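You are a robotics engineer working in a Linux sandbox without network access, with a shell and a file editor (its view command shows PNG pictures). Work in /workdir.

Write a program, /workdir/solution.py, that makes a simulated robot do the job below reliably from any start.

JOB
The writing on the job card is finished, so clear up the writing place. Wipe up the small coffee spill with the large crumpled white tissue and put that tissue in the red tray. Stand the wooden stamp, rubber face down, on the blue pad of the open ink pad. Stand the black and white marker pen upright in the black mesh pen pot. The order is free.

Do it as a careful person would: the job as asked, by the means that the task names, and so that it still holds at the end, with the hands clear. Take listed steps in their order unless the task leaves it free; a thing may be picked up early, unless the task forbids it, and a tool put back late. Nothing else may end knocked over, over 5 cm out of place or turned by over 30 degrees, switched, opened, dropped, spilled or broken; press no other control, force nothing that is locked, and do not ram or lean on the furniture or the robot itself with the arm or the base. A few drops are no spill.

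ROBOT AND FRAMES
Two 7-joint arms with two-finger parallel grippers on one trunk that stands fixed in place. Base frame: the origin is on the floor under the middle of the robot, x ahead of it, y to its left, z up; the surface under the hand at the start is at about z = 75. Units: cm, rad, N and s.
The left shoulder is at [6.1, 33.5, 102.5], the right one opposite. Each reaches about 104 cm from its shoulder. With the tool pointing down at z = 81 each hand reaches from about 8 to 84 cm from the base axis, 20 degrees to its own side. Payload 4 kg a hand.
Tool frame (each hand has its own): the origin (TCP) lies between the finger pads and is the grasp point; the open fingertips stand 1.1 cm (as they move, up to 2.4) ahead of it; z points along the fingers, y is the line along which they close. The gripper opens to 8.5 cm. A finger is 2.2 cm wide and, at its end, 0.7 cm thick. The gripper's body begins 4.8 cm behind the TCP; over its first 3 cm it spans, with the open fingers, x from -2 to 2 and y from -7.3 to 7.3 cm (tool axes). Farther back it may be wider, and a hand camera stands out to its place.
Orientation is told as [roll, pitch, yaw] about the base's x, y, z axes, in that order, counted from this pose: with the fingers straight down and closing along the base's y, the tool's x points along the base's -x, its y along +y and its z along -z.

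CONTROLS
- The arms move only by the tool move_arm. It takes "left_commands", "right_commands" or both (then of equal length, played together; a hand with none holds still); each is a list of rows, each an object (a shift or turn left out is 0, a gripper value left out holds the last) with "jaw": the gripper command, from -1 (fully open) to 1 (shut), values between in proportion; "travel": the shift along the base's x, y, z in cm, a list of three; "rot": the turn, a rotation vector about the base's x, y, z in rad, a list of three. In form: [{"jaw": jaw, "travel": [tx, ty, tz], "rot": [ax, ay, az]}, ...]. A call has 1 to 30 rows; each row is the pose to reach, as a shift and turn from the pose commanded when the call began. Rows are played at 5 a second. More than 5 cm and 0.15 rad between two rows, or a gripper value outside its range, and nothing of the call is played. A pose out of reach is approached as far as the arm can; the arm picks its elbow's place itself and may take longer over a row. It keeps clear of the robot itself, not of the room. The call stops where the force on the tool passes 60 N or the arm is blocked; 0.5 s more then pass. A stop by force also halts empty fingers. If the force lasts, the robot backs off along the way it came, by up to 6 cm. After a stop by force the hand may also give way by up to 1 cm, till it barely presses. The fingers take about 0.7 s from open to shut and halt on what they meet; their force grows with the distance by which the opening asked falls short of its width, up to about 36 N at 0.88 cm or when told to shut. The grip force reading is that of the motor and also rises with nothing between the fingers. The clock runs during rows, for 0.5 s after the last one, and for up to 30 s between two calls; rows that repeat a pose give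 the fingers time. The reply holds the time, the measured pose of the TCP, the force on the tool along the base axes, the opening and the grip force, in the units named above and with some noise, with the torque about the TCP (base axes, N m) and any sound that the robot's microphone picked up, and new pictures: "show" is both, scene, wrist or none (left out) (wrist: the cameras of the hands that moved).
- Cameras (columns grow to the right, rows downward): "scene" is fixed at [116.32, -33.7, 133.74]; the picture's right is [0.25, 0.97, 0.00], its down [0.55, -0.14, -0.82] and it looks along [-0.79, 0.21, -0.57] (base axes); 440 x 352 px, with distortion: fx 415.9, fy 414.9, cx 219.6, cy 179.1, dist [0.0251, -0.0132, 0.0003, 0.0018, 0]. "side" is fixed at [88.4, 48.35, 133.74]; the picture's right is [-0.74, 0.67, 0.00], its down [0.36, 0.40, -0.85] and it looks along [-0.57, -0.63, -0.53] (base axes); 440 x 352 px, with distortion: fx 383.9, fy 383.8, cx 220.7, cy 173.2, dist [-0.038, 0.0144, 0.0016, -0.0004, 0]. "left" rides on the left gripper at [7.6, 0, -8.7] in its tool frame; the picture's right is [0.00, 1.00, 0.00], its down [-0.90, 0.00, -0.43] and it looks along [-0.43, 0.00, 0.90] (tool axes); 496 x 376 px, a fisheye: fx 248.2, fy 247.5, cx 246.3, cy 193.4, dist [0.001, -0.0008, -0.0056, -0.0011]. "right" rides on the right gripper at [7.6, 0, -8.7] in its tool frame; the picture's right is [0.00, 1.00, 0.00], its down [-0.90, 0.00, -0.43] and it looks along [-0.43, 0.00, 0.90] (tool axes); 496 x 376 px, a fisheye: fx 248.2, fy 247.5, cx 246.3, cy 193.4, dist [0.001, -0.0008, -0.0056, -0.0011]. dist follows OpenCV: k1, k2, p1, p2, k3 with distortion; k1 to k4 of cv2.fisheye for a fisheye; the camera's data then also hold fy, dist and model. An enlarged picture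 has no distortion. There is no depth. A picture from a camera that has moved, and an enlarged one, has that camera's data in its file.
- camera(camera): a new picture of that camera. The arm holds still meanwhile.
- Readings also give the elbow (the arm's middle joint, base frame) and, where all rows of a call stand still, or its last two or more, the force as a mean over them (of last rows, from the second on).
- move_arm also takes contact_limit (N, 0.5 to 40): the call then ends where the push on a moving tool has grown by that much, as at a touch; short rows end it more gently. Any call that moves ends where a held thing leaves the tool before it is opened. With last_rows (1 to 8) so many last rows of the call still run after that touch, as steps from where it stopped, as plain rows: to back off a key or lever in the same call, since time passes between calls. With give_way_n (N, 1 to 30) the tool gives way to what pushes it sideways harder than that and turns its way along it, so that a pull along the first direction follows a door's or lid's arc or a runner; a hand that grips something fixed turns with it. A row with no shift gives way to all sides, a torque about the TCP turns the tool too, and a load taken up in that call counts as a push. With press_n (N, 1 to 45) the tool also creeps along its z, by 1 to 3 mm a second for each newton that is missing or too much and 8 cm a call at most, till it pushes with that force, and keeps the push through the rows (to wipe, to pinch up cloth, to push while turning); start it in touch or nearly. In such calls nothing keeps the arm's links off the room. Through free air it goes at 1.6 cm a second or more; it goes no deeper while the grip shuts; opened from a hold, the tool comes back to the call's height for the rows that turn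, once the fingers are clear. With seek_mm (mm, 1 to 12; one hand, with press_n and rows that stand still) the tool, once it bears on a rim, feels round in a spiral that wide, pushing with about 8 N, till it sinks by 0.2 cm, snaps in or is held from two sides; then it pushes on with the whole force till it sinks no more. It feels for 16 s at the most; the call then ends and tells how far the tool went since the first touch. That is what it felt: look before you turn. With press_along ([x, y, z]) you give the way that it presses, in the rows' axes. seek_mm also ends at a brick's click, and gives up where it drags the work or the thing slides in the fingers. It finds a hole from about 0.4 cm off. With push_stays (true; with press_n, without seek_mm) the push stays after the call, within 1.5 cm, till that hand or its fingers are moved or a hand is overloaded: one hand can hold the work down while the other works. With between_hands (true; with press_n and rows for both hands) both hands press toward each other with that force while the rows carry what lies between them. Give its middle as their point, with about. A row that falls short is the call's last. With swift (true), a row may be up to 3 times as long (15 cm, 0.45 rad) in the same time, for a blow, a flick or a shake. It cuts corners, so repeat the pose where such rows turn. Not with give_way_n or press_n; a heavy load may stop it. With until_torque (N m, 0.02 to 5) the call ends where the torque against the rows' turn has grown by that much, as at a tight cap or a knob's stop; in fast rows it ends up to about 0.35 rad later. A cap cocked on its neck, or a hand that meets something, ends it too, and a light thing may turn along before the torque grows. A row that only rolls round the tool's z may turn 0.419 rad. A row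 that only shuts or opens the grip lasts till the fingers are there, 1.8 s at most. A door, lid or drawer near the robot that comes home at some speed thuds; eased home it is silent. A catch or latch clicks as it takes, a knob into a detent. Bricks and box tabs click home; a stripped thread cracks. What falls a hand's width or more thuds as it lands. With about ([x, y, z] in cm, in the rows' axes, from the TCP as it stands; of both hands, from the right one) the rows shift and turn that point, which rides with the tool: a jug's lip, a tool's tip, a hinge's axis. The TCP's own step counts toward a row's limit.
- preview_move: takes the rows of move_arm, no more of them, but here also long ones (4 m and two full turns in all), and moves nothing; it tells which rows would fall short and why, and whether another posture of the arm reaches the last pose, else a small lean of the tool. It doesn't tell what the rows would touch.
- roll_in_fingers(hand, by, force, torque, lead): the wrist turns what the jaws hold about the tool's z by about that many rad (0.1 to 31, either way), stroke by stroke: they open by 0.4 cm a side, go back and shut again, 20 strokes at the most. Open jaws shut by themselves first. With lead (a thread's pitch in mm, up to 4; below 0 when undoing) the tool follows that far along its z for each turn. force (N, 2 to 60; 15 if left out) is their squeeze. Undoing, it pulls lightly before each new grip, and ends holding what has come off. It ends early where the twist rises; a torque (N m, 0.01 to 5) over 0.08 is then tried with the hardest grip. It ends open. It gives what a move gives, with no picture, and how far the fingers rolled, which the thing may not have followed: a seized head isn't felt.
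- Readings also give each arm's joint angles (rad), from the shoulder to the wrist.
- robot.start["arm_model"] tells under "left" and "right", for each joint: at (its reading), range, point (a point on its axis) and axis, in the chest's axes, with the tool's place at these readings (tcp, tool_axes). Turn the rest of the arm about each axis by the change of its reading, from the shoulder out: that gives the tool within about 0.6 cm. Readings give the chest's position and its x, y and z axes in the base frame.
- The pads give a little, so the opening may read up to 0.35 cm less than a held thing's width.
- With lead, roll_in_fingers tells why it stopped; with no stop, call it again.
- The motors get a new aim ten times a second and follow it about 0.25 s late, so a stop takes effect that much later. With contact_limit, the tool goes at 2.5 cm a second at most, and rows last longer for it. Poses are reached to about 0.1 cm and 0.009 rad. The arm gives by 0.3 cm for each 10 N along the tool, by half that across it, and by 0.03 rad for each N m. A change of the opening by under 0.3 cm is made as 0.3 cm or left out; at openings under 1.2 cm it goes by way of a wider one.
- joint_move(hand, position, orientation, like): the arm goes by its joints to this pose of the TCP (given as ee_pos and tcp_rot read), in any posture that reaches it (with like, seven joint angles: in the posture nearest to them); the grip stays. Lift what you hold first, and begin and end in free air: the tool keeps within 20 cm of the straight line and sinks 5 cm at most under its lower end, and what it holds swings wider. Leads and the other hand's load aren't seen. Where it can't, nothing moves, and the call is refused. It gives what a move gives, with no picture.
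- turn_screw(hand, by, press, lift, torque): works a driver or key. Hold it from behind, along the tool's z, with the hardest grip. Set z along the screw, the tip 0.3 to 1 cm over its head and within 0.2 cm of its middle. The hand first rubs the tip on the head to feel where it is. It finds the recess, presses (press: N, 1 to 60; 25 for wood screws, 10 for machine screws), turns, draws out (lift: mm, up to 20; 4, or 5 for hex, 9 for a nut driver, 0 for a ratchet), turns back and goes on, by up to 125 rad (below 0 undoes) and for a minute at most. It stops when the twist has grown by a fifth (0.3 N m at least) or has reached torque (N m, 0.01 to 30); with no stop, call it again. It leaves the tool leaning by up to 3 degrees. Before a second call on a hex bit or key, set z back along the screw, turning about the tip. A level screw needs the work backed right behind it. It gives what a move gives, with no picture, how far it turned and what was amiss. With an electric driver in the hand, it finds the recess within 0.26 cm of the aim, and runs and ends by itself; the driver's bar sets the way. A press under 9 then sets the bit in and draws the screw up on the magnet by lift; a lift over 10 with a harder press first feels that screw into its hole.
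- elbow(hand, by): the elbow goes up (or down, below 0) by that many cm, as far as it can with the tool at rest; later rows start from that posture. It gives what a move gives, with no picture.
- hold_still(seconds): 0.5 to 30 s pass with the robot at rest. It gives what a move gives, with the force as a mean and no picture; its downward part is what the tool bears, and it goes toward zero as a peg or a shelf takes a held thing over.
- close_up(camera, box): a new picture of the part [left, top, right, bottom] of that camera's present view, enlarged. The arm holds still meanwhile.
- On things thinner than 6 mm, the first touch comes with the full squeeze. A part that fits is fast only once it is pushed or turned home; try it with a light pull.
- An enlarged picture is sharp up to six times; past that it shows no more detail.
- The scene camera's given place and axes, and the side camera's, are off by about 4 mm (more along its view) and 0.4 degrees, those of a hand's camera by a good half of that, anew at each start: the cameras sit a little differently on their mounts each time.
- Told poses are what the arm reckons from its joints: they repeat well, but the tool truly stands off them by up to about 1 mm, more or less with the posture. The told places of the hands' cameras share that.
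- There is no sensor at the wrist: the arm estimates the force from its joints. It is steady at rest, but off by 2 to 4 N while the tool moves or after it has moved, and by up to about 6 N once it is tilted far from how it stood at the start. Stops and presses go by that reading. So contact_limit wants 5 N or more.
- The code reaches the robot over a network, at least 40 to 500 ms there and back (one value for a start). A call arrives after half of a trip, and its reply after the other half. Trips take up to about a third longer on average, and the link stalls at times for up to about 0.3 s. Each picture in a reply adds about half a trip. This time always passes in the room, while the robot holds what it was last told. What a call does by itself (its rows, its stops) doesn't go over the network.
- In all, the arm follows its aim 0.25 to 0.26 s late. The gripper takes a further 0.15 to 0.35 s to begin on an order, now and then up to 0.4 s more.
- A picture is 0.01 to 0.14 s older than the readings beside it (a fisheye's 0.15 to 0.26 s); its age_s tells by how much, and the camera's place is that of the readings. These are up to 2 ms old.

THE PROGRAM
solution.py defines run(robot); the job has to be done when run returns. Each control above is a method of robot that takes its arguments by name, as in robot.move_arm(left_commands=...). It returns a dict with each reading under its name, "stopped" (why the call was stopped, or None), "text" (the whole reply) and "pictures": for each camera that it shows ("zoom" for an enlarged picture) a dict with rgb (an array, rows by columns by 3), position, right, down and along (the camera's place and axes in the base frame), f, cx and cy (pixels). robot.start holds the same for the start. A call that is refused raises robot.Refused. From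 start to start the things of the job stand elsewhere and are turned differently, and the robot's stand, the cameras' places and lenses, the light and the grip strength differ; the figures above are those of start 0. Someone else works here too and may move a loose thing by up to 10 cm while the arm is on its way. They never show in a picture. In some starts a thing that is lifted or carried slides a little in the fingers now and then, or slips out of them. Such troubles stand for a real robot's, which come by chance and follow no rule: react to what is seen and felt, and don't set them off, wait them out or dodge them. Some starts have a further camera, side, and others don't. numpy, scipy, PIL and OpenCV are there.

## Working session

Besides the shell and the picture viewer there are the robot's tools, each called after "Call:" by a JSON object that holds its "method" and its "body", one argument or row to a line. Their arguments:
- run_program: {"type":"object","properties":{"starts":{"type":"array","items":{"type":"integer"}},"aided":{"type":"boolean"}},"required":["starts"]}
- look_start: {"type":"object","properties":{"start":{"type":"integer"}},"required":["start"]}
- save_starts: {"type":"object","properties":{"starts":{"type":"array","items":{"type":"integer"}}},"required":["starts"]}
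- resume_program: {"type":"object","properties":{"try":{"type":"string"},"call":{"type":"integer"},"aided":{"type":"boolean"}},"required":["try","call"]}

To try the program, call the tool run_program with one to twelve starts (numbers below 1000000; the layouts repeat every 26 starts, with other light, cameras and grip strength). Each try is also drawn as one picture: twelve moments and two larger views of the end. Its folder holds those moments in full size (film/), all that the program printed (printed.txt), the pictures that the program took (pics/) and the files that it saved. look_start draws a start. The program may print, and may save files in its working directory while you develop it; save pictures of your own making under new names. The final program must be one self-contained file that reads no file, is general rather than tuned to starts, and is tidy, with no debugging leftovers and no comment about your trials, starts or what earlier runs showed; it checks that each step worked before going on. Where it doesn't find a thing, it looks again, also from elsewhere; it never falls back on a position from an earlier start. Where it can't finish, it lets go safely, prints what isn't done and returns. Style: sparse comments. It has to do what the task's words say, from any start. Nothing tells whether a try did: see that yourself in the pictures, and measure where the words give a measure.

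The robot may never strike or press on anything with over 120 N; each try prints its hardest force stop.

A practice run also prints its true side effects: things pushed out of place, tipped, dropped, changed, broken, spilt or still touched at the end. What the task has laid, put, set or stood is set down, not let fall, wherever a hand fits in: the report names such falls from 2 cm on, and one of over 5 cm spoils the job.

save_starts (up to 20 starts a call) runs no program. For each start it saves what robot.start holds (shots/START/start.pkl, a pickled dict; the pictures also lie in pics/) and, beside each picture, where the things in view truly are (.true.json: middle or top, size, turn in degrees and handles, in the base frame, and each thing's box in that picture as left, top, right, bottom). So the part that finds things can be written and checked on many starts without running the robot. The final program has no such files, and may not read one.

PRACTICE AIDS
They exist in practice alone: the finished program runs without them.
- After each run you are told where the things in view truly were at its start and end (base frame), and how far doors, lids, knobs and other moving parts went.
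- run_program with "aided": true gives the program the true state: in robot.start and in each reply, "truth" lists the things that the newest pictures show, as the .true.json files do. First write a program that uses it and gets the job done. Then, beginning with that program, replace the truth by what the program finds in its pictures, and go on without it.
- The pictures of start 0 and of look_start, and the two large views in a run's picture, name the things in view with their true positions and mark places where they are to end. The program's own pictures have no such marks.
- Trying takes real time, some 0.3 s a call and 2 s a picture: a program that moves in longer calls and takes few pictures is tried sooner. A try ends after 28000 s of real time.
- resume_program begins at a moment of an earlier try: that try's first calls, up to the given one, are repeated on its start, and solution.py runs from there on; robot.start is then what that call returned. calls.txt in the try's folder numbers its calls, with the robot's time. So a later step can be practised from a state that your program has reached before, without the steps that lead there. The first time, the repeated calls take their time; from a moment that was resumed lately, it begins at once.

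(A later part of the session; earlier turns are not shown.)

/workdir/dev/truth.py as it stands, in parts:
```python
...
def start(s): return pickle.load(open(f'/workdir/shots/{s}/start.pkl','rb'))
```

View /workdir/dev/left_a.png

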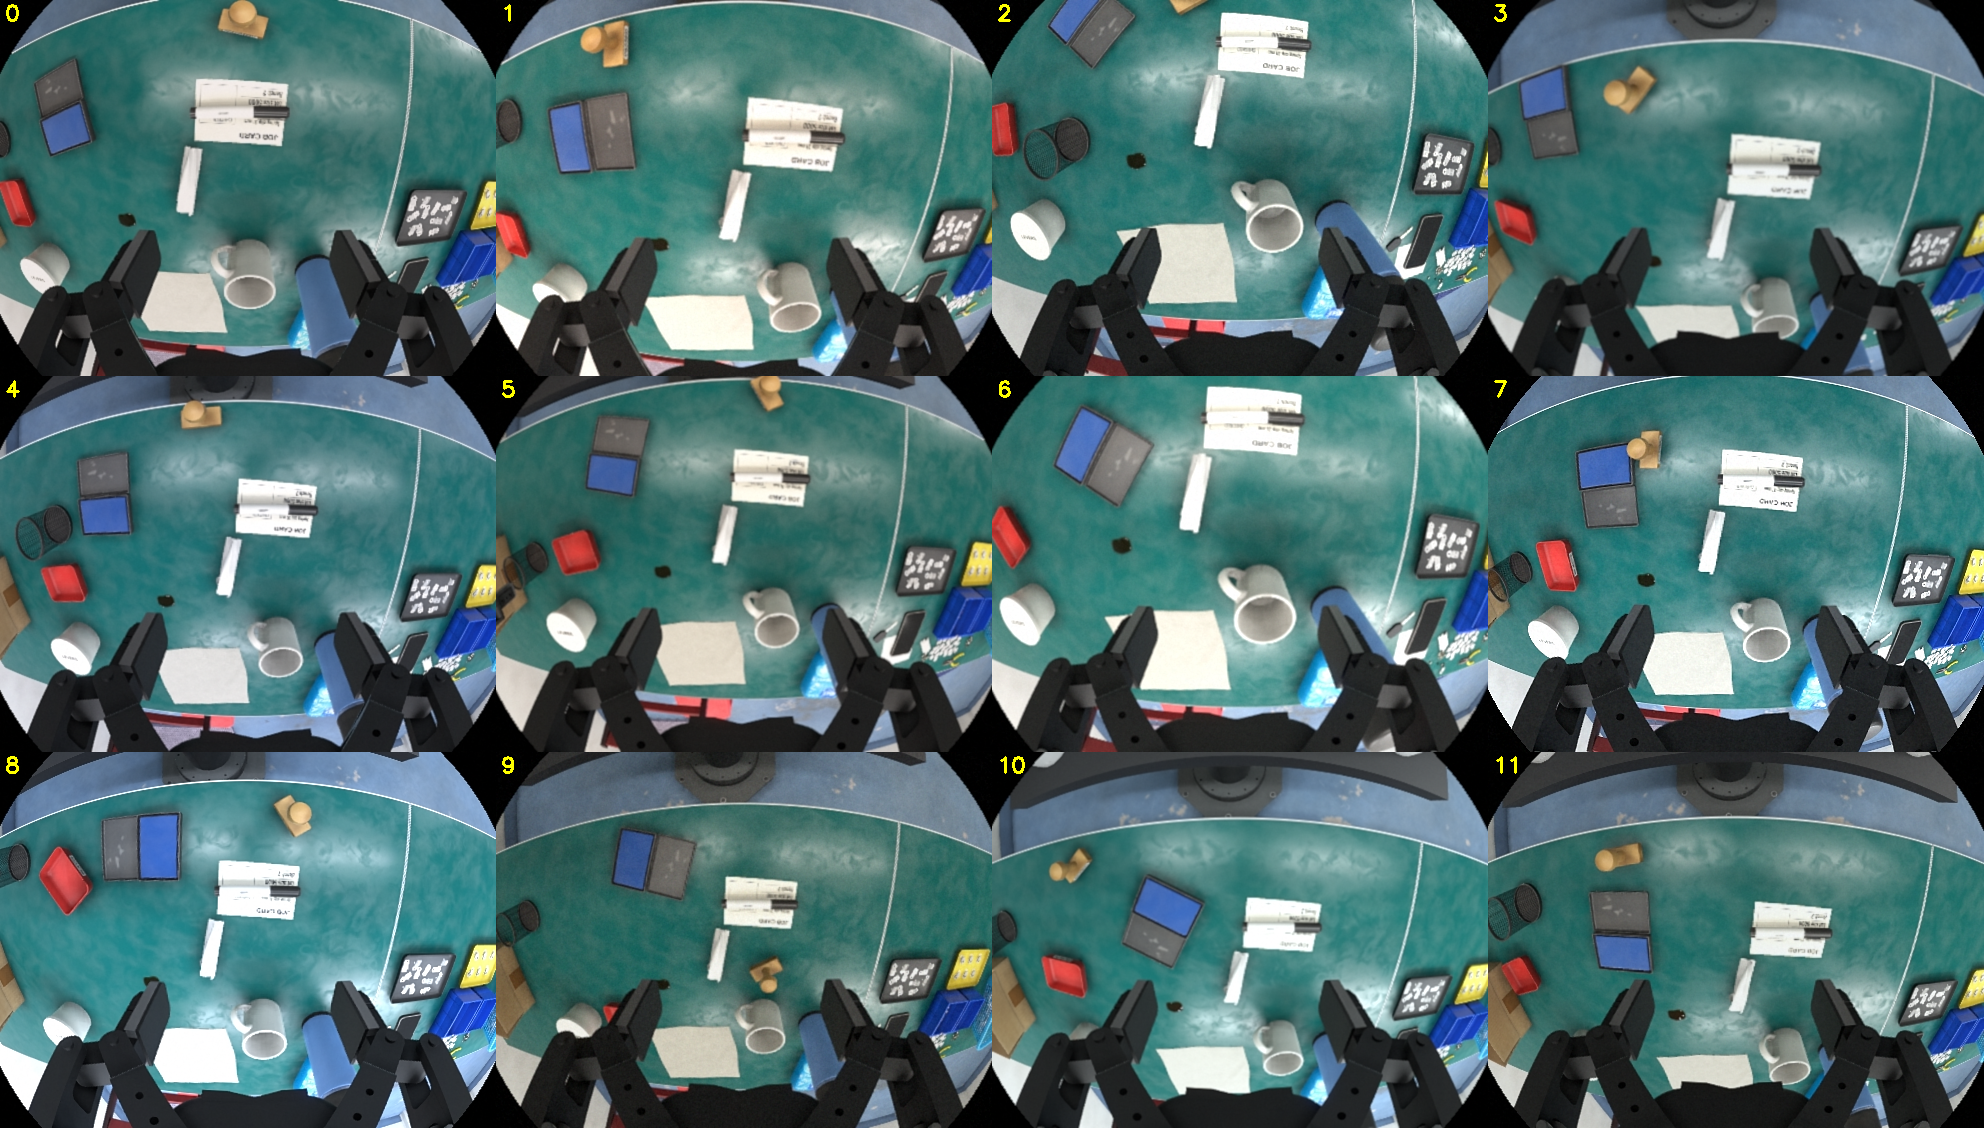

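View /workdir/dev/scene_b.png

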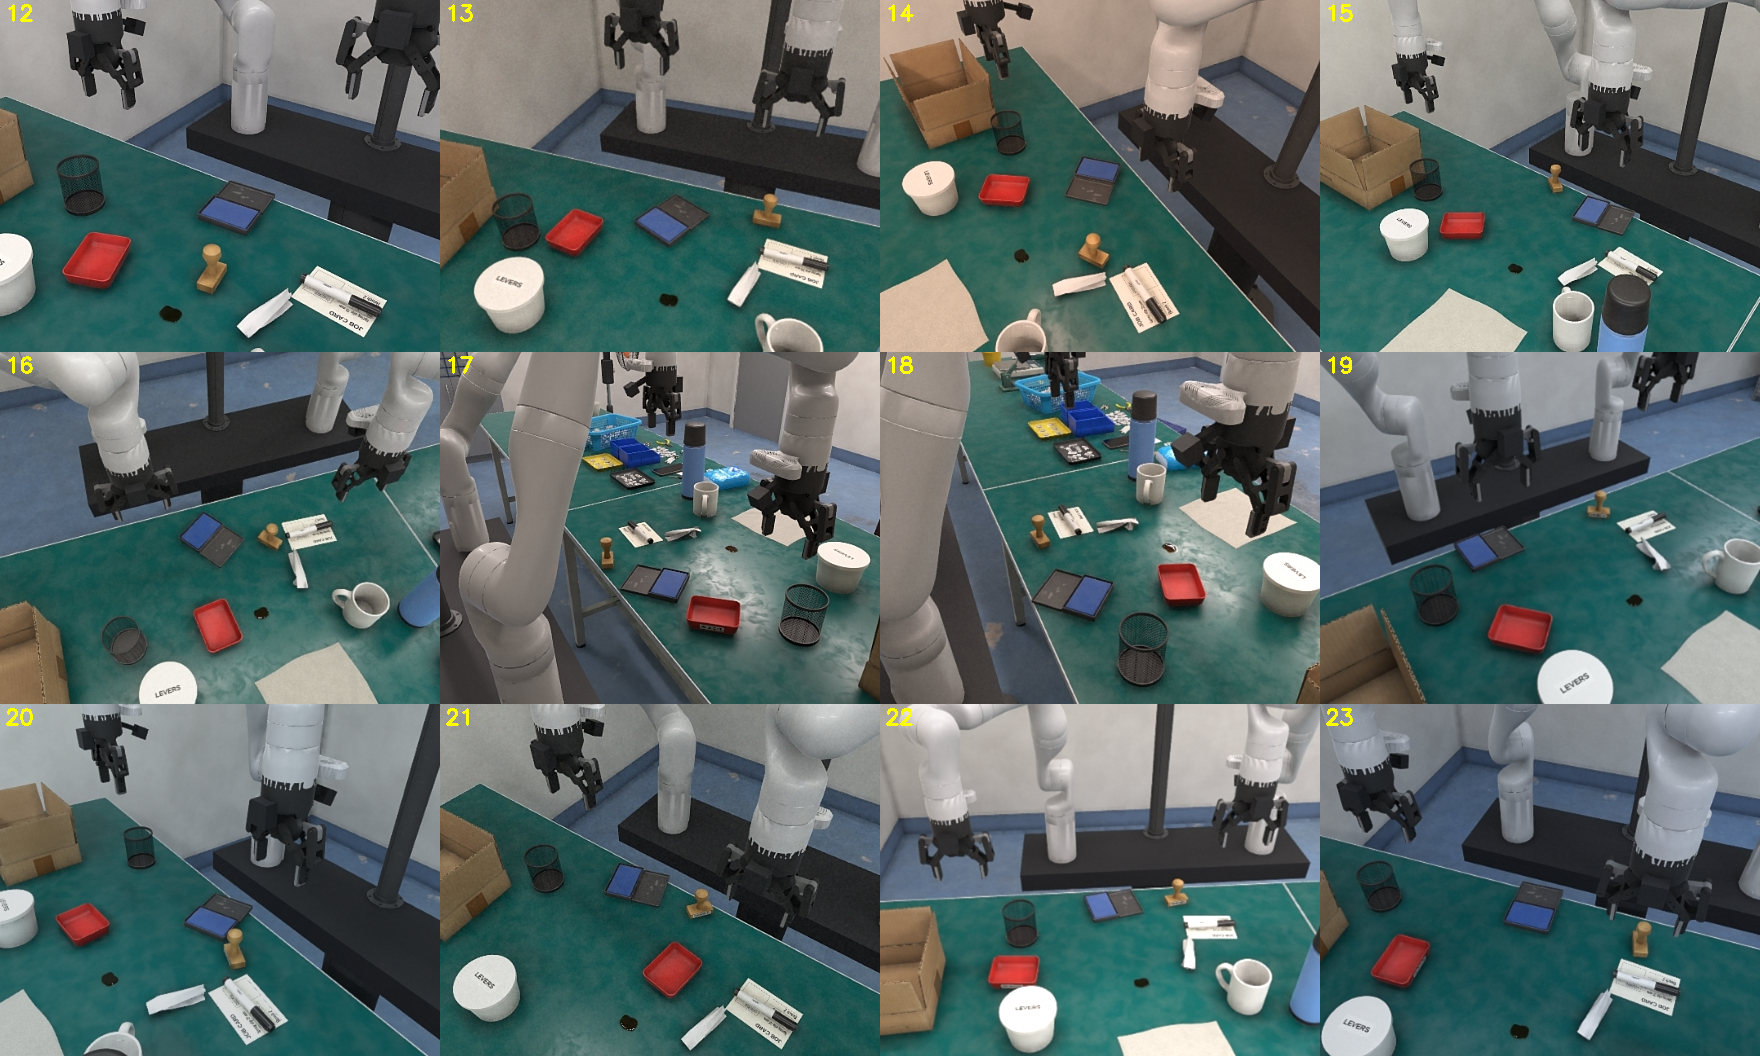

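```bash
cd /workdir; cat > dev/base.py <<'E'
import numpy as np, cv2, pickle
from scipy.spatial.transform import Rotation as Rot
DOWN = np.diag([-1.0, 1.0, -1.0])
def yawed(yaw): return Rot.from_euler('z', yaw).as_matrix() @ DOWN
class Arm:
    def __init__(s, robot, side):
        s.robot, s.side = robot, side
        s.take(robot.start)
    def take(s, r):
        s.r = r
        s.p = np.array(r[s.side + '_ee_pos'], float)
        s.R = Rot.from_euler('xyz', r[s.side + '_tcp_rot']).as_matrix() @ DOWN
        return r
    def go(s, p=None, R=None, jaw=None, step=4.0, hold=0, **kw):
        p = s.p if p is None else np.asarray(p, float)
        R = s.R if R is None else R
        d = p - s.p; w = Rot.from_matrix(R @ s.R.T).as_rotvec()
        n = max(1, int(np.ceil(max(np.linalg.norm(d) / step, np.linalg.norm(w) / 0.14))))
        rows = [dict(travel=(d * k / n).tolist(), rot=(w * k / n).tolist()) for k in range(1, n + 1)]
        rows += [dict(rows[-1]) for _ in range(hold)]
        if jaw is not None:
            for r in rows: r['jaw'] = jaw
        r = s.take(s.robot.move_arm(**{s.side + '_commands': rows}, **kw))
        print(s.side, np.round(s.p, 2), r[s.side + '_tcp_rot'], 'F', r[s.side + '_contact_force'], 'w', r[s.side + '_gripper_width'], r[s.side + '_gripper_force'], 'q', r[s.side + '_joint angles'], r['stopped'])
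        return r
def project(c, P):
    P = np.asarray(P, float) - c['position']
    x, y, z = P @ c['right'], P @ c['down'], P @ c['along']
    if c.get('model') == 'fisheye':
        r = np.hypot(x, y) + 1e-9; t = np.arctan2(r, z); k = c['dist']
        td = t * (1 + k[0] * t**2 + k[1] * t**4 + k[2] * t**6 + k[3] * t**8)
        x, y = x * td / r, y * td / r
    else:
        x, y = x / z, y / z
    return np.stack([c['cx'] + c['f'] * x, c['cy'] + c.get('fy', c['f']) * y], -1)
E
cat dev/base.py > solution.py; cat >> solution.py <<'E'
def run(robot):
    L, A = Arm(robot, 'left'), Arm(robot, 'right')
    T = {}
    for t in robot.start['truth']: T.setdefault(t['name'] + ('' if 'centre' in t else '_top'), t)
    print(T.keys())
    L.go([35, 45, 112])
    pics = {}
    r = A.go([48, -15, 115], yawed(0), show='wrist'); pics['survey'] = r['pictures']['right']
    print(r['text'])
    for name in ['large crumpled tissue', 'marker pen', 'rubber stamp', 'ink pad_top', 'pen pot', 'red reject tray', 'spill']:
        if name == 'spill': c = np.array(T['marker pen']['centre']) + [16, -20, -0.9]
        else: c = np.array(T[name].get('centre', T[name].get('top')))
        r = A.go([c[0], c[1], 92], yawed(0), show='wrist'); p = r['pictures']['right']; pics[name] = p
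        u, v = project(p, c)
        z = robot.close_up(camera='right', box=[int(u - 100), int(v - 76), int(u + 100), int(v + 76)])
        pics[name + '_z'] = z['pictures']['zoom']
        print({k: (v if k != 'rgb' else v.shape) for k, v in z['pictures']['zoom'].items()})
    pickle.dump(pics, open('explore.pkl', 'wb'))
    print(robot.preview_move(right_commands=[dict(travel=[0, 0, 10], rot=[0, 0, 3.0]), dict(travel=[60, 0, 10], rot=[0, 0, 3.0])]))
E
```

```text
(no output)
```

Call:
{"method": "run_program", "body": {
  "starts": [0],
  "aided": true
}}

```text
start 0: the program ran to its end; ended at 28 s after 17 calls; force stops 0; side effects: none; picture: runs/003_start0/film.png
truly, at the start (base frame, cm): large crumpled tissue middle [60.1, 3.2, 76.3], its own corners [[65.7, 2.7, 77.1], [62.2, 1.9, 75.4], [55.2, 4.5, 75.0], [54.9, 4.6, 77.1]], 29% lying open; reject tray top [64.0, -39.2, 75.4], turned 0.0 degrees; rubber stamp middle [37.5, 11.5, 78.9], turned 76.0 degrees; ink pad top [50.3, -18.5, 76.4], turned 100.0 degrees; marker pen middle [50.0, 11.0, 75.9], turned 90.0 degrees; pen pot top [49.4, -41.0, 75.4], turned 133.0 degrees; job card middle [50.0, 11.0, 75.0], turned -94.0 degrees; pen pot middle [49.4, -41.0, 79.9], turned 133.0 degrees; flask cup middle [79.0, 25.0, 98.2], turned 90.0 degrees; ink pad middle [46.7, -19.1, 75.8], turned 100.0 degrees; mug middle [74.0, 11.0, 79.7], turned -130.0 degrees; vacuum flask middle [79.0, 25.0, 87.6], turned 90.0 degrees; red reject tray middle [64.0, -39.2, 76.4], turned 0.0 degrees; packing carton right flap middle [67.3, -56.3, 86.3], turned to 5.0 degrees (shut -90.0, open 60.0); white tub lid middle [80.0, -35.0, 82.9], turned 90.0 degrees; white parts tub middle [80.0, -35.0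, 79.0], turned 90.0 degrees
truly, at the end (base frame, cm): large crumpled tissue middle [60.1, 3.2, 76.3], its own corners [[65.7, 2.7, 77.1], [62.2, 1.9, 75.4], [55.2, 4.5, 75.0], [54.9, 4.6, 77.1]], 29% lying open; reject tray top [64.0, -39.2, 75.4], turned 0.0 degrees; rubber stamp middle [37.5, 11.5, 78.9], turned 76.0 degrees; ink pad top [50.3, -18.5, 76.4], turned 100.0 degrees; marker pen middle [50.0, 11.0, 75.9], turned 90.0 degrees; pen pot top [49.4, -41.0, 75.4], turned 133.0 degrees; ink pad middle [46.7, -19.1, 75.8], turned 100.0 degrees; mug middle [74.0, 11.0, 79.7], turned -130.0 degrees; white tub lid middle [80.0, -35.0, 82.9], turned 90.0 degrees; job card middle [50.0, 11.0, 75.0], turned -94.0 degrees; wiping cloth middle [91.8, -4.8, 75.1], its own corners [[104.3, -14.6, 75.1], [101.8, 7.1, 75.1], [80.0, 4.6, 75.1], [82.5, -17.0, 75.1]], 100% lying open; white parts tub middle [80.0, -35.0, 79.0], turned 90.0 degrees; red reject tray middle [64.0, -39.2, 76.4], turned 0.0 degrees; vacuum flask middle [79.0, 25.0, 87.6], turned 90.0 degrees; flask cup middle [79.0, 25.0, 98.2], turned 90.0 degrees; pen pot middle [49.4, -41.0, 79.9], turned 133.0 degrees
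truly, parts that move: packing carton right flap turns from -90 (shut) to 60 (open) degrees: 5 at the start, 5 to 5 on the way, 5 at the end; packing carton back flap turns from -90 (shut) to 60 (open) degrees: 4 at the start, 4 to 4 on the way, 4 at the end; packing carton front flap turns from -90 (shut) to 60 (open) degrees: 6 at the start, 6 to 6 on the way, 6 at the end
would fall short': 'row 1, 2 (row 1: joint 7 at its end (1 is at the shoulder); short by 7.5 cm and 2.234 rad; no clear posture reaches the last pose from here)', 'truth': [{'name': 'large crumpled tissue', 'centre': [60.1, 3.2, 76.3], 'corners': [[54.9, 2.8, 75.0], [65.1, 0.7, 76.5], [65.8, 3.3, 76.3], [55.4, 5.4, 75.0]], 'top_z': 77.8, 'own_corners': [[65.7, 2.7, 77.1], [62.2, 1.9, 75.4], [55.2, 4.5, 75.0], [54.9, 4.6, 77.1]], 'lies_open': 0.29}, {'name': 'reject tray', 'top': [64.0, -39.2, 75.4], 'size': [9.6, 7.1], 'yaw': 0.0}, {'name': 'rubber stamp', 'centre': [37.5, 11.5, 78.9], 'size': [6.0, 3.2, 7.8], 'yaw': 76.0, 'tilt': 0, 'foot_top_z': [75.0, 82.8]}, {'name': 'ink pad', 'top': [50.3, -18.5, 76.4], 'size': [9.6, 5.8], 'yaw': 100.0}, {'name': 'marker pen', 'centre': [50.0, 11.0, 75.9], 'size': [13.5, 2.0, 1.8], 'yaw': 90.0, 'tilt': 0, 'foot_top_z': [75.0, 76.8]}, {'name': 'pen pot', 'top': [49.4, -41.0, 75.4], 'size': [5.5, 5.5], 'yaw': 133.0}, {'name': 'ink pad', 'centre': [46.7, -19.1, 75.8], 'size': [11.0, 14.4, 1.6], 'yaw': 100.0, 'tilt': 0, 'foot_top_z': [75.0, 76.6]}, {'name': 'mug', 'centre': [74.0, 11.0, 79.7], 'size': [11.6, 7.8, 9.5], 'yaw': -130.0, 'tilt': 0, 'foot_top_z': [75.0, 84.5], 'handles': [[70.6, 6.9, 80.5]]}, {'name': 'white tub lid', 'centre': [80.0, -35.0, 82.9], 'size': [11.5, 11.5, 0.9], 'yaw': 90.0, 'tilt': 0, 'foot_top_z': [82.4, 83.3]}, {'name': 'job card', 'centre':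 [50.0, 11.0, 75.0], 'size': [12.7, 9.0, 0.0], 'yaw': -94.0, 'tilt': 0, 'foot_top_z': [75.0, 75.0]}, {'name': 'wiping cloth', 'centre': [91.8, -4.8, 75.1], 'corners': [[80.0, 4.6, 75.1], [82.5, -17.0, 75.1], [104.3, -14.6, 75.1], [101.8, 7.1, 75.1]], 'top_z': 75.2, 'own_corners': [[104.3, -14.6, 75.1], [101.8, 7.1, 75.1], [80.0, 4.6, 75.1], [82.5, -17.0, 75.1]], 'lies_open': 1.0}, {'name': 'white parts tub', 'centre': [80.0, -35.0, 79.0], 'size': [10.8, 10.5, 8.0], 'yaw': 90.0, 'tilt': 0, 'foot_top_z': [75.0, 83.0]}, {'name': 'red reject tray', 'centre': [64.0, -39.2, 76.4], 'size': [11.0, 8.5, 2.8], 'yaw': 0.0, 'tilt': 0, 'foot_top_z': [75.0, 77.8]}, {'name': 'vacuum flask', 'centre': [79.0, 25.0, 87.6], 'size': [7.6, 7.6, 25.3], 'yaw': 90.0, 'tilt': 0, 'foot_top_z': [75.0, 100.3]}, {'name': 'flask cup', 'centre': [79.0, 25.0, 98.2], 'size': [7.4, 7.2, 6.6], 'yaw': 90.0, 'tilt': 0, 'foot_top_z': [94.9, 101.5]}, {'name': 'pen pot', 'centre': [49.4, -41.0, 79.9], 'size': [8.0, 8.0, 9.8], 'yaw': 133.0, 'tilt': 0, 'foot_top_z': [75.0, 84.8]}], 'pictures': {}}
```

```bash
cd /workdir; ls runs/003_start0 runs/003_start0/pics; cut -c1-330 runs/003_start0/printed.txt | head -40; cat runs/003_start0/calls.txt | cut -c1-200 | head; cd dev; python3 -c "
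import pickle,cv2,numpy as np
P=pickle.load(open('../runs/003_start0/explore.pkl','rb'))
ims=[cv2.resize(p['rgb'][:,:,::-1],(496,376)) for k,p in P.items() if k.endswith('_z')]+[P['survey']['rgb'][:,:,::-1]]
cv2.imwrite('v.png',np.vstack([np.hstack(ims[:4]),np.hstack(ims[4:8])]))
"
```

```text
runs/003_start0:
calls.txt
explore.pkl
film
film.png
pics
printed.txt
solution.py

runs/003_start0/pics:
000_left.json
000_left.png
000_right.json
000_right.png
000_scene.json
000_scene.png
000_side.json
000_side.png
002_right.json
002_right.png
004_right.json
004_right.png
005_zoom.json
005_zoom.png
006_right.json
006_right.png
008_zoom.json
008_zoom.png
009_right.json
009_right.png
010_zoom.json
010_zoom.png
011_right.json
011_right.png
013_zoom.json
013_zoom.png
014_right.json
014_right.png
015_zoom.json
015_zoom.png
016_right.json
016_right.png
018_zoom.json
018_zoom.png
019_right.json
019_right.png
020_zoom.json
020_zoom.png
dict_keys(['large crumpled tissue', 'reject tray_top', 'rubber stamp', 'ink pad_top', 'marker pen', 'pen pot_top', 'job card', 'pen pot', 'flask cup', 'ink pad', 'mug', 'vacuum flask', 'red reject tray', 'packing carton right flap', 'white tub lid', 'white parts tub'])
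left [ 34.95  45.   111.99] [-0.001, -0.002, 0.0] F [-0.8, -0.6, 0.4] w 8.51 0.0 q [-1.642, 0.386, -1.723, 1.599, 0.38, 1.6, 3.063] None
right [ 48.   -15.05 114.99] [0.0, 0.0, 0.0] F [1.4, 0.8, -0.1] w 8.51 0.1 q [-0.195, 0.616, -1.314, 1.065, 0.618, 1.841, 2.265] None
clock: 5.4
left_ee_pos: [34.99, 44.94, 111.99]
left_tcp_rot: [0.002, 0.0, 0.0]
left_contact_force: [-0.9, -0.3, 0.6]
left_ft_torque: [-0.19, -0.19, -0.09]
left_gripper_width: 8.51
left_gripper_force: 0.1
left_joint angles: [-1.637, 0.384, -1.717, 1.597, 0.38, 1.6, 3.061]
left_elbow: [3.71, 48.01, 141.72]
right_ee_pos: [48.0, -15.05, 114.99]
right_tcp_rot: [0.0, 0.0, 0.0]
right_contact_force: [1.4, 0.8, -0.1]
right_ft_torque: [-0.2, 0.21, -0.04]
right_gripper_width: 8.51
right_gripper_force: 0.1
right_joint angles: [-0.195, 0.616, -1.314, 1.065, 0.618, 1.841, 2.265]
right_elbow: [29.11, -38.6, 137.2]
right joints allow a turn about the tool's z of: [5.76, -1.047]
chest position: [0.0, -0.01, 102.49]
chest axes: [[1.0, 0.0, -0.0001], [0.0, 1.0, 0.0], [0.0001, 0.0, 1.0]]
right [60.2   3.1  92.16] [0.002, -0.002, 0.0] F [0.3, 0.9, 0.2] w 8.51 0.1 q [0.309, 1.103, -1.037, 0.745, 0.878, 1.592, 2.208] None
{'position': array([ 52.58,   3.14, 100.85]), 'right': array([-3.e-04,  1.e+00,  8.e-04]), 'down': array([ 0.9028, -0.    ,  0.4302]), 'along': array([ 4.302e-01,  9.000e-04, -9.028e-01]), 'f': 536.8, 'cx': 248.7, 'cy': 344.1, 'age_s': 0.232, 'rgb': (496, 496, 3)}
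right [49.93 11.15 91.84] [0.0, 0.0, 0.0] F [1.0, 1.1, -0.2] w 8.51 0.0 q [0.436, 1.054, -1.058, 0.929, 0.862, 1.524, 1.932] None
{'position': array([ 42.39,  11.14, 100.55]), 'right': array([-3.e-04,  1.e+00,  5.e-04]), 'down': array([9.027e-01, 1.000e-04, 4.301e-01]), 'along': array([ 4.301e-01,  5.000e-04, -9.027e-01]), 'f': 537.7, 'cx': 254.2, 'cy': 341.9, 'age_s': 0.227, 'rgb': (496, 496, 3)}
right [37.44 11.48 92.09] [0.0, -0.002, 0.0] F [1.1, 0.4, -0.3] w 8.51 0.2 q [0.447, 0.918, -1.103, 1.307, 0.81, 1.381, 1.623] None
{'position': array([ 29.9 ,  11.49, 100.76]), 'right': array([-2.e-04,  1.e+00,  5.e-04]), 'down': array([0.9027, 0.    , 0.4304]), 'along': array([ 4.304e-01,  6.000e-04, -9.027e-01]), 'f': 544.8, 'cx': 248.7, 'cy': 319.1, 'age_s': 0.215, 'rgb': (496, 496, 3)}
right [ 50.32 -18.53  91.93] [-0.001, 0.003, 0.002] F [-0.2, 1.7, -0.2] w 8.51 0.1 q [-0.354, 0.852, -1.246, 1.604, 0.829, 1.307, 2.119] None
{'position': array([ 42.78, -18.47, 100.68]), 'right': array([-9.0e-04,  1.0e+00, -2.9e-03]), 'down': array([0.9041, 0.0021, 0.4273]), 'along': array([ 0.4273, -0.0022, -0.9041]), 'f': 538.6, 'cx': 248.7, 'cy': 339.1, 'age_s': 0.227, 'rgb': (496, 496, 3)}
right [ 49.34 -41.01  92.02] [0.002, 0.002, 0.002] F [-0.2, 2.3, 0.4] w 8.51 0.0 q [-0.92, 0.876, -1.361, 1.689, 0.881, 1.335, 2.534] None
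{'position': array([ 41.85, -40.96, 100.81]), 'right': array([-0.0011,  1.    , -0.0021]), 'down': array([0.9042, 0.0019, 0.4271]), 'along': array([ 0.4271, -0.0014, -0.9042]), 'f': 547.7, 'cx': 251.4, 'cy': 308.8, 'age_s': 0.222, 'rgb': (496, 496, 3)}
right [ 64.08 -39.21  91.99] [0.0, -0.002, -0.007] F [-1.0, 1.2, -0.9] w 8.51 0.1 q [-0.569, 1.045, -1.222, 1.129, 0.953, 1.517, 2.684] None
{'position': array([ 56.46, -39.11, 100.72]), 'right': array([ 0.0071,  1.    , -0.    ]), 'down': array([ 0.9025, -0.0064,  0.4307]), 'along': array([ 0.4307, -0.0031, -0.9025]), 'f': 538.0, 'cx': 248.7, 'cy': 341.7, 'age_s': 0.24, 'rgb': (496, 496, 3)}
right [65.98 -9.05 92.07] [0.0, 0.0, 0.0] F [0.1, 1.5, -0.2] w 8.51 0.1 q [0.077, 1.117, -1.117, 0.778, 0.942, 1.606, 2.379] None
{'position': array([ 58.43,  -9.04, 100.83]), 'right': array([ 1.1e-03,  1.0e+00, -9.0e-04]), 'down': array([ 9.030e-01, -7.000e-04,  4.296e-01]), 'along': array([ 0.4296, -0.0014, -0.903 ]), 'f': 535.6, 'cx': 248.7, 'cy': 349.1, 'age_s': 0.236, 'rgb': (496, 496, 3)}
{'stopped': None, 'text': 'right hand would fall short: row 1, 2 (row 1: joint 7 at its end (1 is at the shoulder); short by 7.5 cm and 2.234 rad; no clear posture reaches the last pose from here)', 'right hand would fall short': 'row 1, 2 (row 1: joint 7 at its end (1 is at the shoulder); short by 7.5 cm and 2.234 rad; no clear
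1 3.6 s move_arm
2 5.4 s move_arm
3 8.8 s move_arm
4 9.3 s close_up
5 11.8 s move_arm
6 12.3 s close_up
7 14.2 s move_arm
8 14.7 s close_up
9 17.8 s move_arm
10 18.2 s close_up
```

View /workdir/dev/v.png

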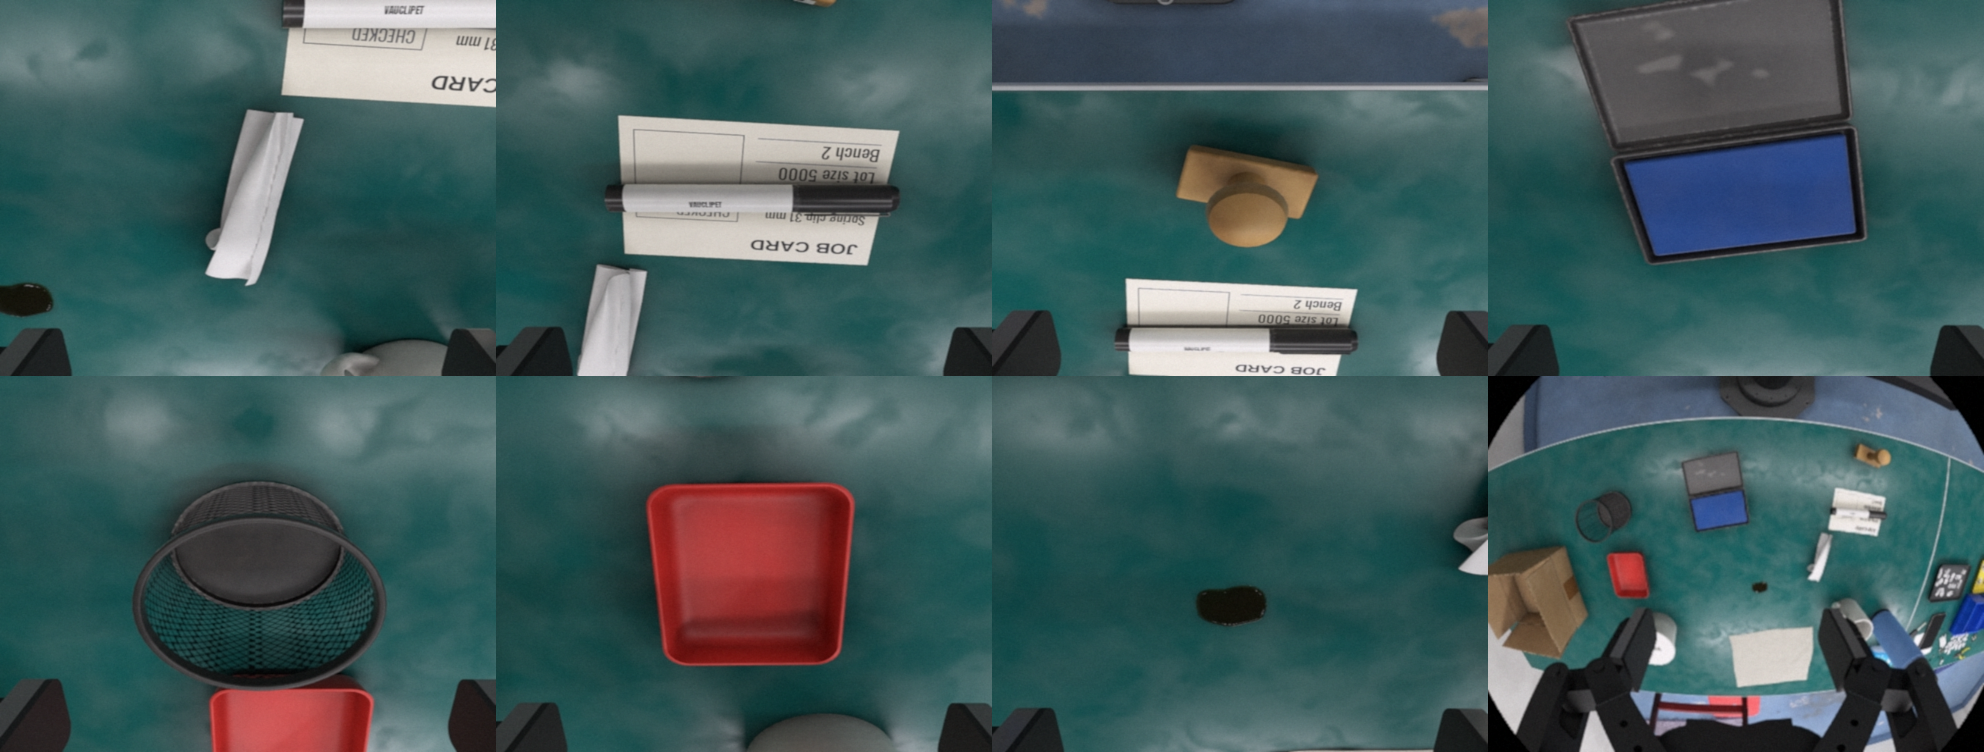

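```bash
cd /workdir; cat dev/base.py > solution.py; cat >> solution.py <<'E'
def J(w): return float(np.clip(1 - 2 * w / 8.5, -1, 1))
def tilted(yaw, a):
    # camera side is -x at yaw 0; fingers lean toward the camera side
    return Rot.from_euler('z', yaw).as_matrix() @ Rot.from_euler('y', a).as_matrix() @ DOWN
def run(robot):
    L, A = Arm(robot, 'left'), Arm(robot, 'right')
    T = {}
    for t in robot.start['truth']: T.setdefault(t['name'] + ('' if 'centre' in t else '_top'), t)
    L.go([38, 40, 112])
    pics = []
    def tr(r, name):
        for t in r['truth']:
            if t['name'] == name and 'centre' in t: print('   ', t)
    def snap(tag, name='large crumpled tissue'):
        r = robot.camera(camera='right'); pics.append((tag, r['pictures']['right'])); tr(r, name)
    def zoom(tag, c, h=40):
        p = robot.start['pictures']['scene']; u, v = project(p, c)
        pics.append((tag, robot.close_up(camera='scene', box=[int(u - h), int(v - h), int(u + h), int(v + h)])['pictures']['zoom']))
    c = np.array(T['large crumpled tissue']['centre'])
    yaw = np.radians(-11.5)
    A.go([c[0], c[1], 90], yawed(yaw), jaw=J(6))
    A.go([c[0], c[1], 78.2], step=2); snap('at'); zoom('at', c)
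    A.go(jaw=1, hold=4); snap('shut'); zoom('shut', c)
    A.go([c[0], c[1], 84], step=2); snap('lifted'); zoom('lifted', c + [0, 0, 5])
    s = np.array([66.3, -9.0, 75])
    A.go([s[0], s[1], 84]); snap('over')
    A.go([s[0], s[1], 77.0], step=0.5, contact_limit=5); snap('down'); zoom('down', s)
    z = A.p[2]
    A.go([s[0], s[1], 84]); snap('up'); zoom('up', s)
    A.go([s[0], s[1], z], step=1)
    for k in range(2):
        A.go([s[0], s[1] + 2.5, z], step=0.7); A.go([s[0], s[1] - 2.5, z], step=0.7)
    A.go([s[0], s[1], 84]); snap('up2'); zoom('up2', s)
    A.go([s[0] + 6, s[1], 88]); snap('up3')
    t = np.array(T['reject tray_top']['top'])
    A.go([t[0], t[1], 88], yawed(0)); snap('tray')
    A.go([t[0], t[1], 78.8], step=1); zoom('tray', t)
    A.go(jaw=J(4.5), hold=4)
    A.go([t[0], t[1], 90], step=2); snap('end'); zoom('end', t)
    pickle.dump(pics, open('explore.pkl', 'wb'))
E
cat > dev/sheet.py <<'E'
import pickle,cv2,numpy as np,sys
def sheet(items,out='/workdir/dev/v.png',cols=5,w=390,h=300):
    ims=[]
    for tag,im in items:
        s=min(w/im.shape[1],h/im.shape[0]); r=cv2.resize(im,None,fx=s,fy=s,interpolation=cv2.INTER_AREA)
        c=np.zeros((h,w,3),np.uint8); c[:r.shape[0],:r.shape[1]]=r
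        cv2.putText(c,str(tag),(5,16),0,0.5,(0,255,255),1); ims.append(c)
    while len(ims)%cols: ims.append(np.zeros((h,w,3),np.uint8))
    cv2.imwrite(out,np.vstack([np.hstack(ims[i:i+cols]) for i in range(0,len(ims),cols)]))
if __name__=='__main__':
    P=pickle.load(open(sys.argv[1],'rb'))
    sheet([(t,np.ascontiguousarray(p['rgb'][:,:,::-1])) for t,p in P])
E
```

```text
(no output)
```

Call:
{"method": "run_program", "body": {
  "starts": [0],
  "aided": true
}}

```text
start 0: the program ran to its end; ended at 51 s after 37 calls; force stops 0; side effects: none; picture: runs/004_start0/film.png
truly, at the start (base frame, cm): large crumpled tissue middle [60.1, 3.2, 76.3], its own corners [[65.7, 2.7, 77.1], [62.2, 1.9, 75.4], [55.2, 4.5, 75.0], [54.9, 4.6, 77.1]], 29% lying open; reject tray top [64.0, -39.2, 75.4], turned 0.0 degrees; rubber stamp middle [37.5, 11.5, 78.9], turned 76.0 degrees; ink pad top [50.3, -18.5, 76.4], turned 100.0 degrees; marker pen middle [50.0, 11.0, 75.9], turned 90.0 degrees; pen pot top [49.4, -41.0, 75.4], turned 133.0 degrees; job card middle [50.0, 11.0, 75.0], turned -94.0 degrees; pen pot middle [49.4, -41.0, 79.9], turned 133.0 degrees; flask cup middle [79.0, 25.0, 98.2], turned 90.0 degrees; ink pad middle [46.7, -19.1, 75.8], turned 100.0 degrees; mug middle [74.0, 11.0, 79.7], turned -130.0 degrees; vacuum flask middle [79.0, 25.0, 87.6], turned 90.0 degrees; red reject tray middle [64.0, -39.2, 76.4], turned 0.0 degrees; packing carton right flap middle [67.3, -56.3, 86.3], turned to 5.0 degrees (shut -90.0, open 60.0); white tub lid middle [80.0, -35.0, 82.9], turned 90.0 degrees; white parts tub middle [80.0, -35.0, 79.0], turned 90.0 degrees
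truly, at the end (base frame, cm): large crumpled tissue middle [61.5, -41.3, 76.8], its own corners [[65.2, -41.0, 76.2], [63.0, -42.7, 76.4], [57.8, -42.5, 78.1], [58.1, -40.3, 79.5]], 20% lying open; reject tray top [64.0, -39.2, 75.4], turned 0.0 degrees; rubber stamp middle [37.5, 11.5, 78.9], turned 76.0 degrees; ink pad top [50.3, -18.5, 76.4], turned 100.0 degrees; marker pen middle [50.0, 11.0, 75.9], turned 90.0 degrees; pen pot top [49.4, -41.0, 75.4], turned 133.0 degrees; red reject tray middle [64.0, -39.2, 76.4], turned 0.0 degrees; packing carton right flap middle [67.3, -56.3, 86.3], turned to 5.0 degrees (shut -90.0, open 60.0); white tub lid middle [80.0, -35.0, 82.9], turned 90.0 degrees; pen pot middle [49.4, -41.0, 79.9], turned 133.0 degrees; white parts tub middle [80.0, -35.0, 79.0], turned 90.0 degrees; ink pad middle [46.7, -19.1, 75.8], turned 100.0 degrees; packing carton back flap middle [57.5, -70.5, 86.8], turned to 4.0 degrees (shut -90.0, open 60.0); packing carton front flap middle [78.7, -69.4, 86.7], turned to 6.0 degrees (shut -90.0, open 60.0); packing carton middle [68.0, -70.0, 78.1], turned 93.0 degrees; clear clip base middle [64.2, 46.0, 75.6], turned -3.0 degrees
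truly, parts that move: packing carton right flap turns from -90 (shut) to 60 (open) degrees: 5 at the start, 5 to 5 on the way, 5 at the end; packing carton back flap turns from -90 (shut) to 60 (open) degrees: 4 at the start, 4 to 4 on the way, 4 at the end; packing carton front flap turns from -90 (shut) to 60 (open) degrees: 6 at the start, 6 to 6 on the way, 6 at the end; packing carton left flap turns from -90 (shut) to 60 (open) degrees: 7 at the start, 7 to 7 on the way, 7 at the end
[0.112, 1.262, -0.949, 0.895, 0.927, 1.321, 2.117] None
right [ 66.37 -11.52  77.66] [0.003, -0.002, -0.199] F [0.9, 2.1, -0.5] w 0.16 35.7 q [0.005, 1.229, -0.946, 1.004, 0.923, 1.278, 2.143] None
right [66.27 -6.52 77.62] [0.002, -0.004, -0.199] F [0.0, 0.2, 2.9] w 0.16 35.8 q [0.115, 1.257, -0.93, 0.899, 0.909, 1.314, 2.121] None
right [ 66.3  -11.38  77.62] [0.005, -0.002, -0.199] F [0.3, 4.5, 4.1] w 0.16 35.8 q [0.003, 1.232, -0.955, 1.007, 0.93, 1.278, 2.138] None
right [66.23 -9.02 83.95] [0.002, -0.002, -0.199] F [1.1, 1.8, -0.1] w 0.16 36.5 q [0.065, 1.164, -0.969, 0.906, 0.876, 1.401, 2.161] None
    {'name': 'large crumpled tissue', 'centre': [66.3, -9.2, 82.1], 'corners': [[61.1, -8.1, 81.9], [62.7, -10.9, 81.6], [71.0, -10.6, 82.2], [71.3, -8.0, 82.0]], 'top_z': 83.8, 'own_corners': [[71.4, -8.1, 82.9], [68.6, -9.9, 81.0], [62.7, -10.3, 79.9], [61.1, -8.2, 82.8]], 'lies_open': 0.19}
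right [72.28 -9.01 87.94] [0.002, -0.003, -0.199] F [-0.7, 2.7, 0.6] w 0.16 35.9 q [0.229, 1.264, -0.932, 0.353, 0.876, 1.653, 2.433] None
    {'name': 'large crumpled tissue', 'centre': [72.4, -9.2, 86.1], 'corners': [[67.3, -8.1, 85.9], [68.8, -10.9, 85.6], [77.1, -10.6, 86.2], [77.5, -8.0, 86.0]], 'top_z': 87.8, 'own_corners': [[77.5, -8.2, 86.9], [74.7, -9.9, 85.1], [68.8, -10.2, 84.0], [67.2, -8.2, 86.9]], 'lies_open': 0.19}
right [ 64.06 -39.19  88.06] [-0.004, 0.004, 0.0] F [1.1, 1.8, -0.6] w 0.16 36.0 q [-0.55, 1.04, -1.086, 1.187, 0.89, 1.391, 2.704] None
    {'name': 'large crumpled tissue', 'centre': [64.1, -39.5, 86.2], 'corners': [[58.9, -39.8, 86.9], [61.0, -41.9, 85.8], [69.1, -39.6, 86.4], [68.7, -37.0, 86.1]], 'top_z': 87.9, 'own_corners': [[68.7, -37.1, 87.0], [66.6, -39.7, 85.2], [60.8, -41.2, 84.1], [58.9, -39.8, 86.9]], 'lies_open': 0.17}
right [ 64.   -39.21  78.71] [-0.005, 0.004, -0.002] F [1.2, 0.4, 0.7] w 0.16 36.0 q [-0.55, 1.159, -1.025, 1.276, 0.986, 1.23, 2.635] None
right [ 64.01 -39.24  78.74] [-0.005, 0.004, -0.003] F [1.3, 0.2, 0.8] w 4.56 0.0 q [-0.55, 1.157, -1.025, 1.276, 0.984, 1.23, 2.635] None
right [ 63.95 -39.24  90.08] [-0.005, 0.002, -0.003] F [0.1, 2.3, 0.2] w 4.56 0.0 q [-0.552, 1.021, -1.112, 1.162, 0.885, 1.435, 2.71] None
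    {'name': 'large crumpled tissue', 'centre': [61.5, -41.3, 76.8], 'corners': [[58.6, -39.6, 79.9], [57.8, -42.5, 78.1], [65.2, -42.4, 75.4], [65.2, -39.8, 75.8]], 'top_z': 79.9, 'own_corners': [[65.2, -41.0, 76.2], [63.0, -42.7, 76.4], [57.8, -42.5, 78.1], [58.1, -40.3, 79.5]], 'lies_open': 0.2}
```

```bash
cd /workdir; sed -e 's/ q \[.*\]//' -e "s/'corners.*'top_z/top_z/" -e "s/'name': 'large crumpled tissue', //" runs/004_start0/printed.txt | cut -c1-250 | head -22; python3 dev/sheet.py runs/004_start0/explore.pkl
```

```text
left [ 38.01  39.95 112.02] [-0.002, -0.003, 0.0] F [-1.5, -0.2, -0.4] w 8.51 0.2 None
right [60.08  3.14 89.96] [-0.002, 0.0, -0.201] F [0.5, 1.1, -0.1] w 6.05 0.2 None
right [60.11  3.19 78.19] [0.002, -0.001, -0.199] F [0.0, 1.5, -0.4] w 6.05 0.1 None
    {'centre': [60.1, 3.2, 76.3], top_z': 77.8, 'own_corners': [[65.7, 2.7, 77.1], [62.2, 1.9, 75.4], [55.2, 4.5, 75.0], [54.9, 4.6, 77.1]], 'lies_open': 0.29}
right [60.11  3.21 78.26] [0.004, -0.003, -0.199] F [0.1, 1.6, -0.3] w 0.16 35.9 None
    {'centre': [60.1, 3.3, 76.4], top_z': 78.1, 'own_corners': [[65.2, 4.1, 77.2], [62.4, 1.8, 75.5], [55.3, 4.5, 75.1], [55.0, 4.4, 77.3]], 'lies_open': 0.24}
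right [60.13  3.15 84.  ] [0.004, -0.001, -0.199] F [1.4, 1.1, -1.2] w 0.16 36.0 None
    {'centre': [60.2, 3.2, 82.0], top_z': 83.8, 'own_corners': [[65.3, 3.9, 83.0], [62.8, 1.4, 80.8], [55.5, 4.0, 79.6], [54.9, 4.3, 83.0]], 'lies_open': 0.24}
right [66.25 -8.96 83.98] [0.006, -0.002, -0.199] F [-0.4, 1.6, 0.4] w 0.16 35.6 None
    {'centre': [66.3, -9.0, 82.1], top_z': 83.9, 'own_corners': [[71.5, -8.3, 83.0], [68.9, -10.7, 80.8], [61.6, -8.1, 79.6], [61.1, -7.9, 83.0]], 'lies_open': 0.23}
right [66.36 -9.   77.62] [0.002, -0.002, -0.199] F [0.0, 1.7, -0.1] w 0.16 35.9 stopped in row 14 (right hand): the force on the tool changed by as much as was asked; the commanded pose now lies on the row's line, as far along as the tool got
    {'centre': [66.4, -9.0, 76.0], top_z': 77.6, 'own_corners': [[71.5, -8.1, 76.6], [69.3, -10.7, 75.7], [61.6, -8.1, 75.0], [61.2, -7.7, 76.8]], 'lies_open': 0.23}
right [66.2  -8.89 84.  ] [0.003, -0.002, -0.199] F [-0.2, 1.4, -1.2] w 0.16 36.1 None
    {'centre': [66.3, -9.1, 82.1], top_z': 83.9, 'own_corners': [[71.6, -8.7, 83.0], [68.7, -10.7, 80.8], [61.6, -8.9, 79.8], [61.0, -7.8, 83.0]], 'lies_open': 0.21}
right [66.33 -9.08 77.63] [0.003, -0.004, -0.199] F [1.3, 2.0, 0.4] w 0.16 36.2 None
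right [66.3  -6.51 77.66] [0.002, -0.004, -0.199] F [0.8, 0.8, 0.1] w 0.16 35.7 None
right [ 66.37 -11.52  77.66] [0.003, -0.002, -0.199] F [0.9, 2.1, -0.5] w 0.16 35.7 None
right [66.27 -6.52 77.62] [0.002, -0.004, -0.199] F [0.0, 0.2, 2.9] w 0.16 35.8 None
right [ 66.3  -11.38  77.62] [0.005, -0.002, -0.199] F [0.3, 4.5, 4.1] w 0.16 35.8 None
right [66.23 -9.02 83.95] [0.002, -0.002, -0.199] F [1.1, 1.8, -0.1] w 0.16 36.5 None
    {'centre': [66.3, -9.2, 82.1], top_z': 83.8, 'own_corners': [[71.4, -8.1, 82.9], [68.6, -9.9, 81.0], [62.7, -10.3, 79.9], [61.1, -8.2, 82.8]], 'lies_open': 0.19}
right [72.28 -9.01 87.94] [0.002, -0.003, -0.199] F [-0.7, 2.7, 0.6] w 0.16 35.9 None
```

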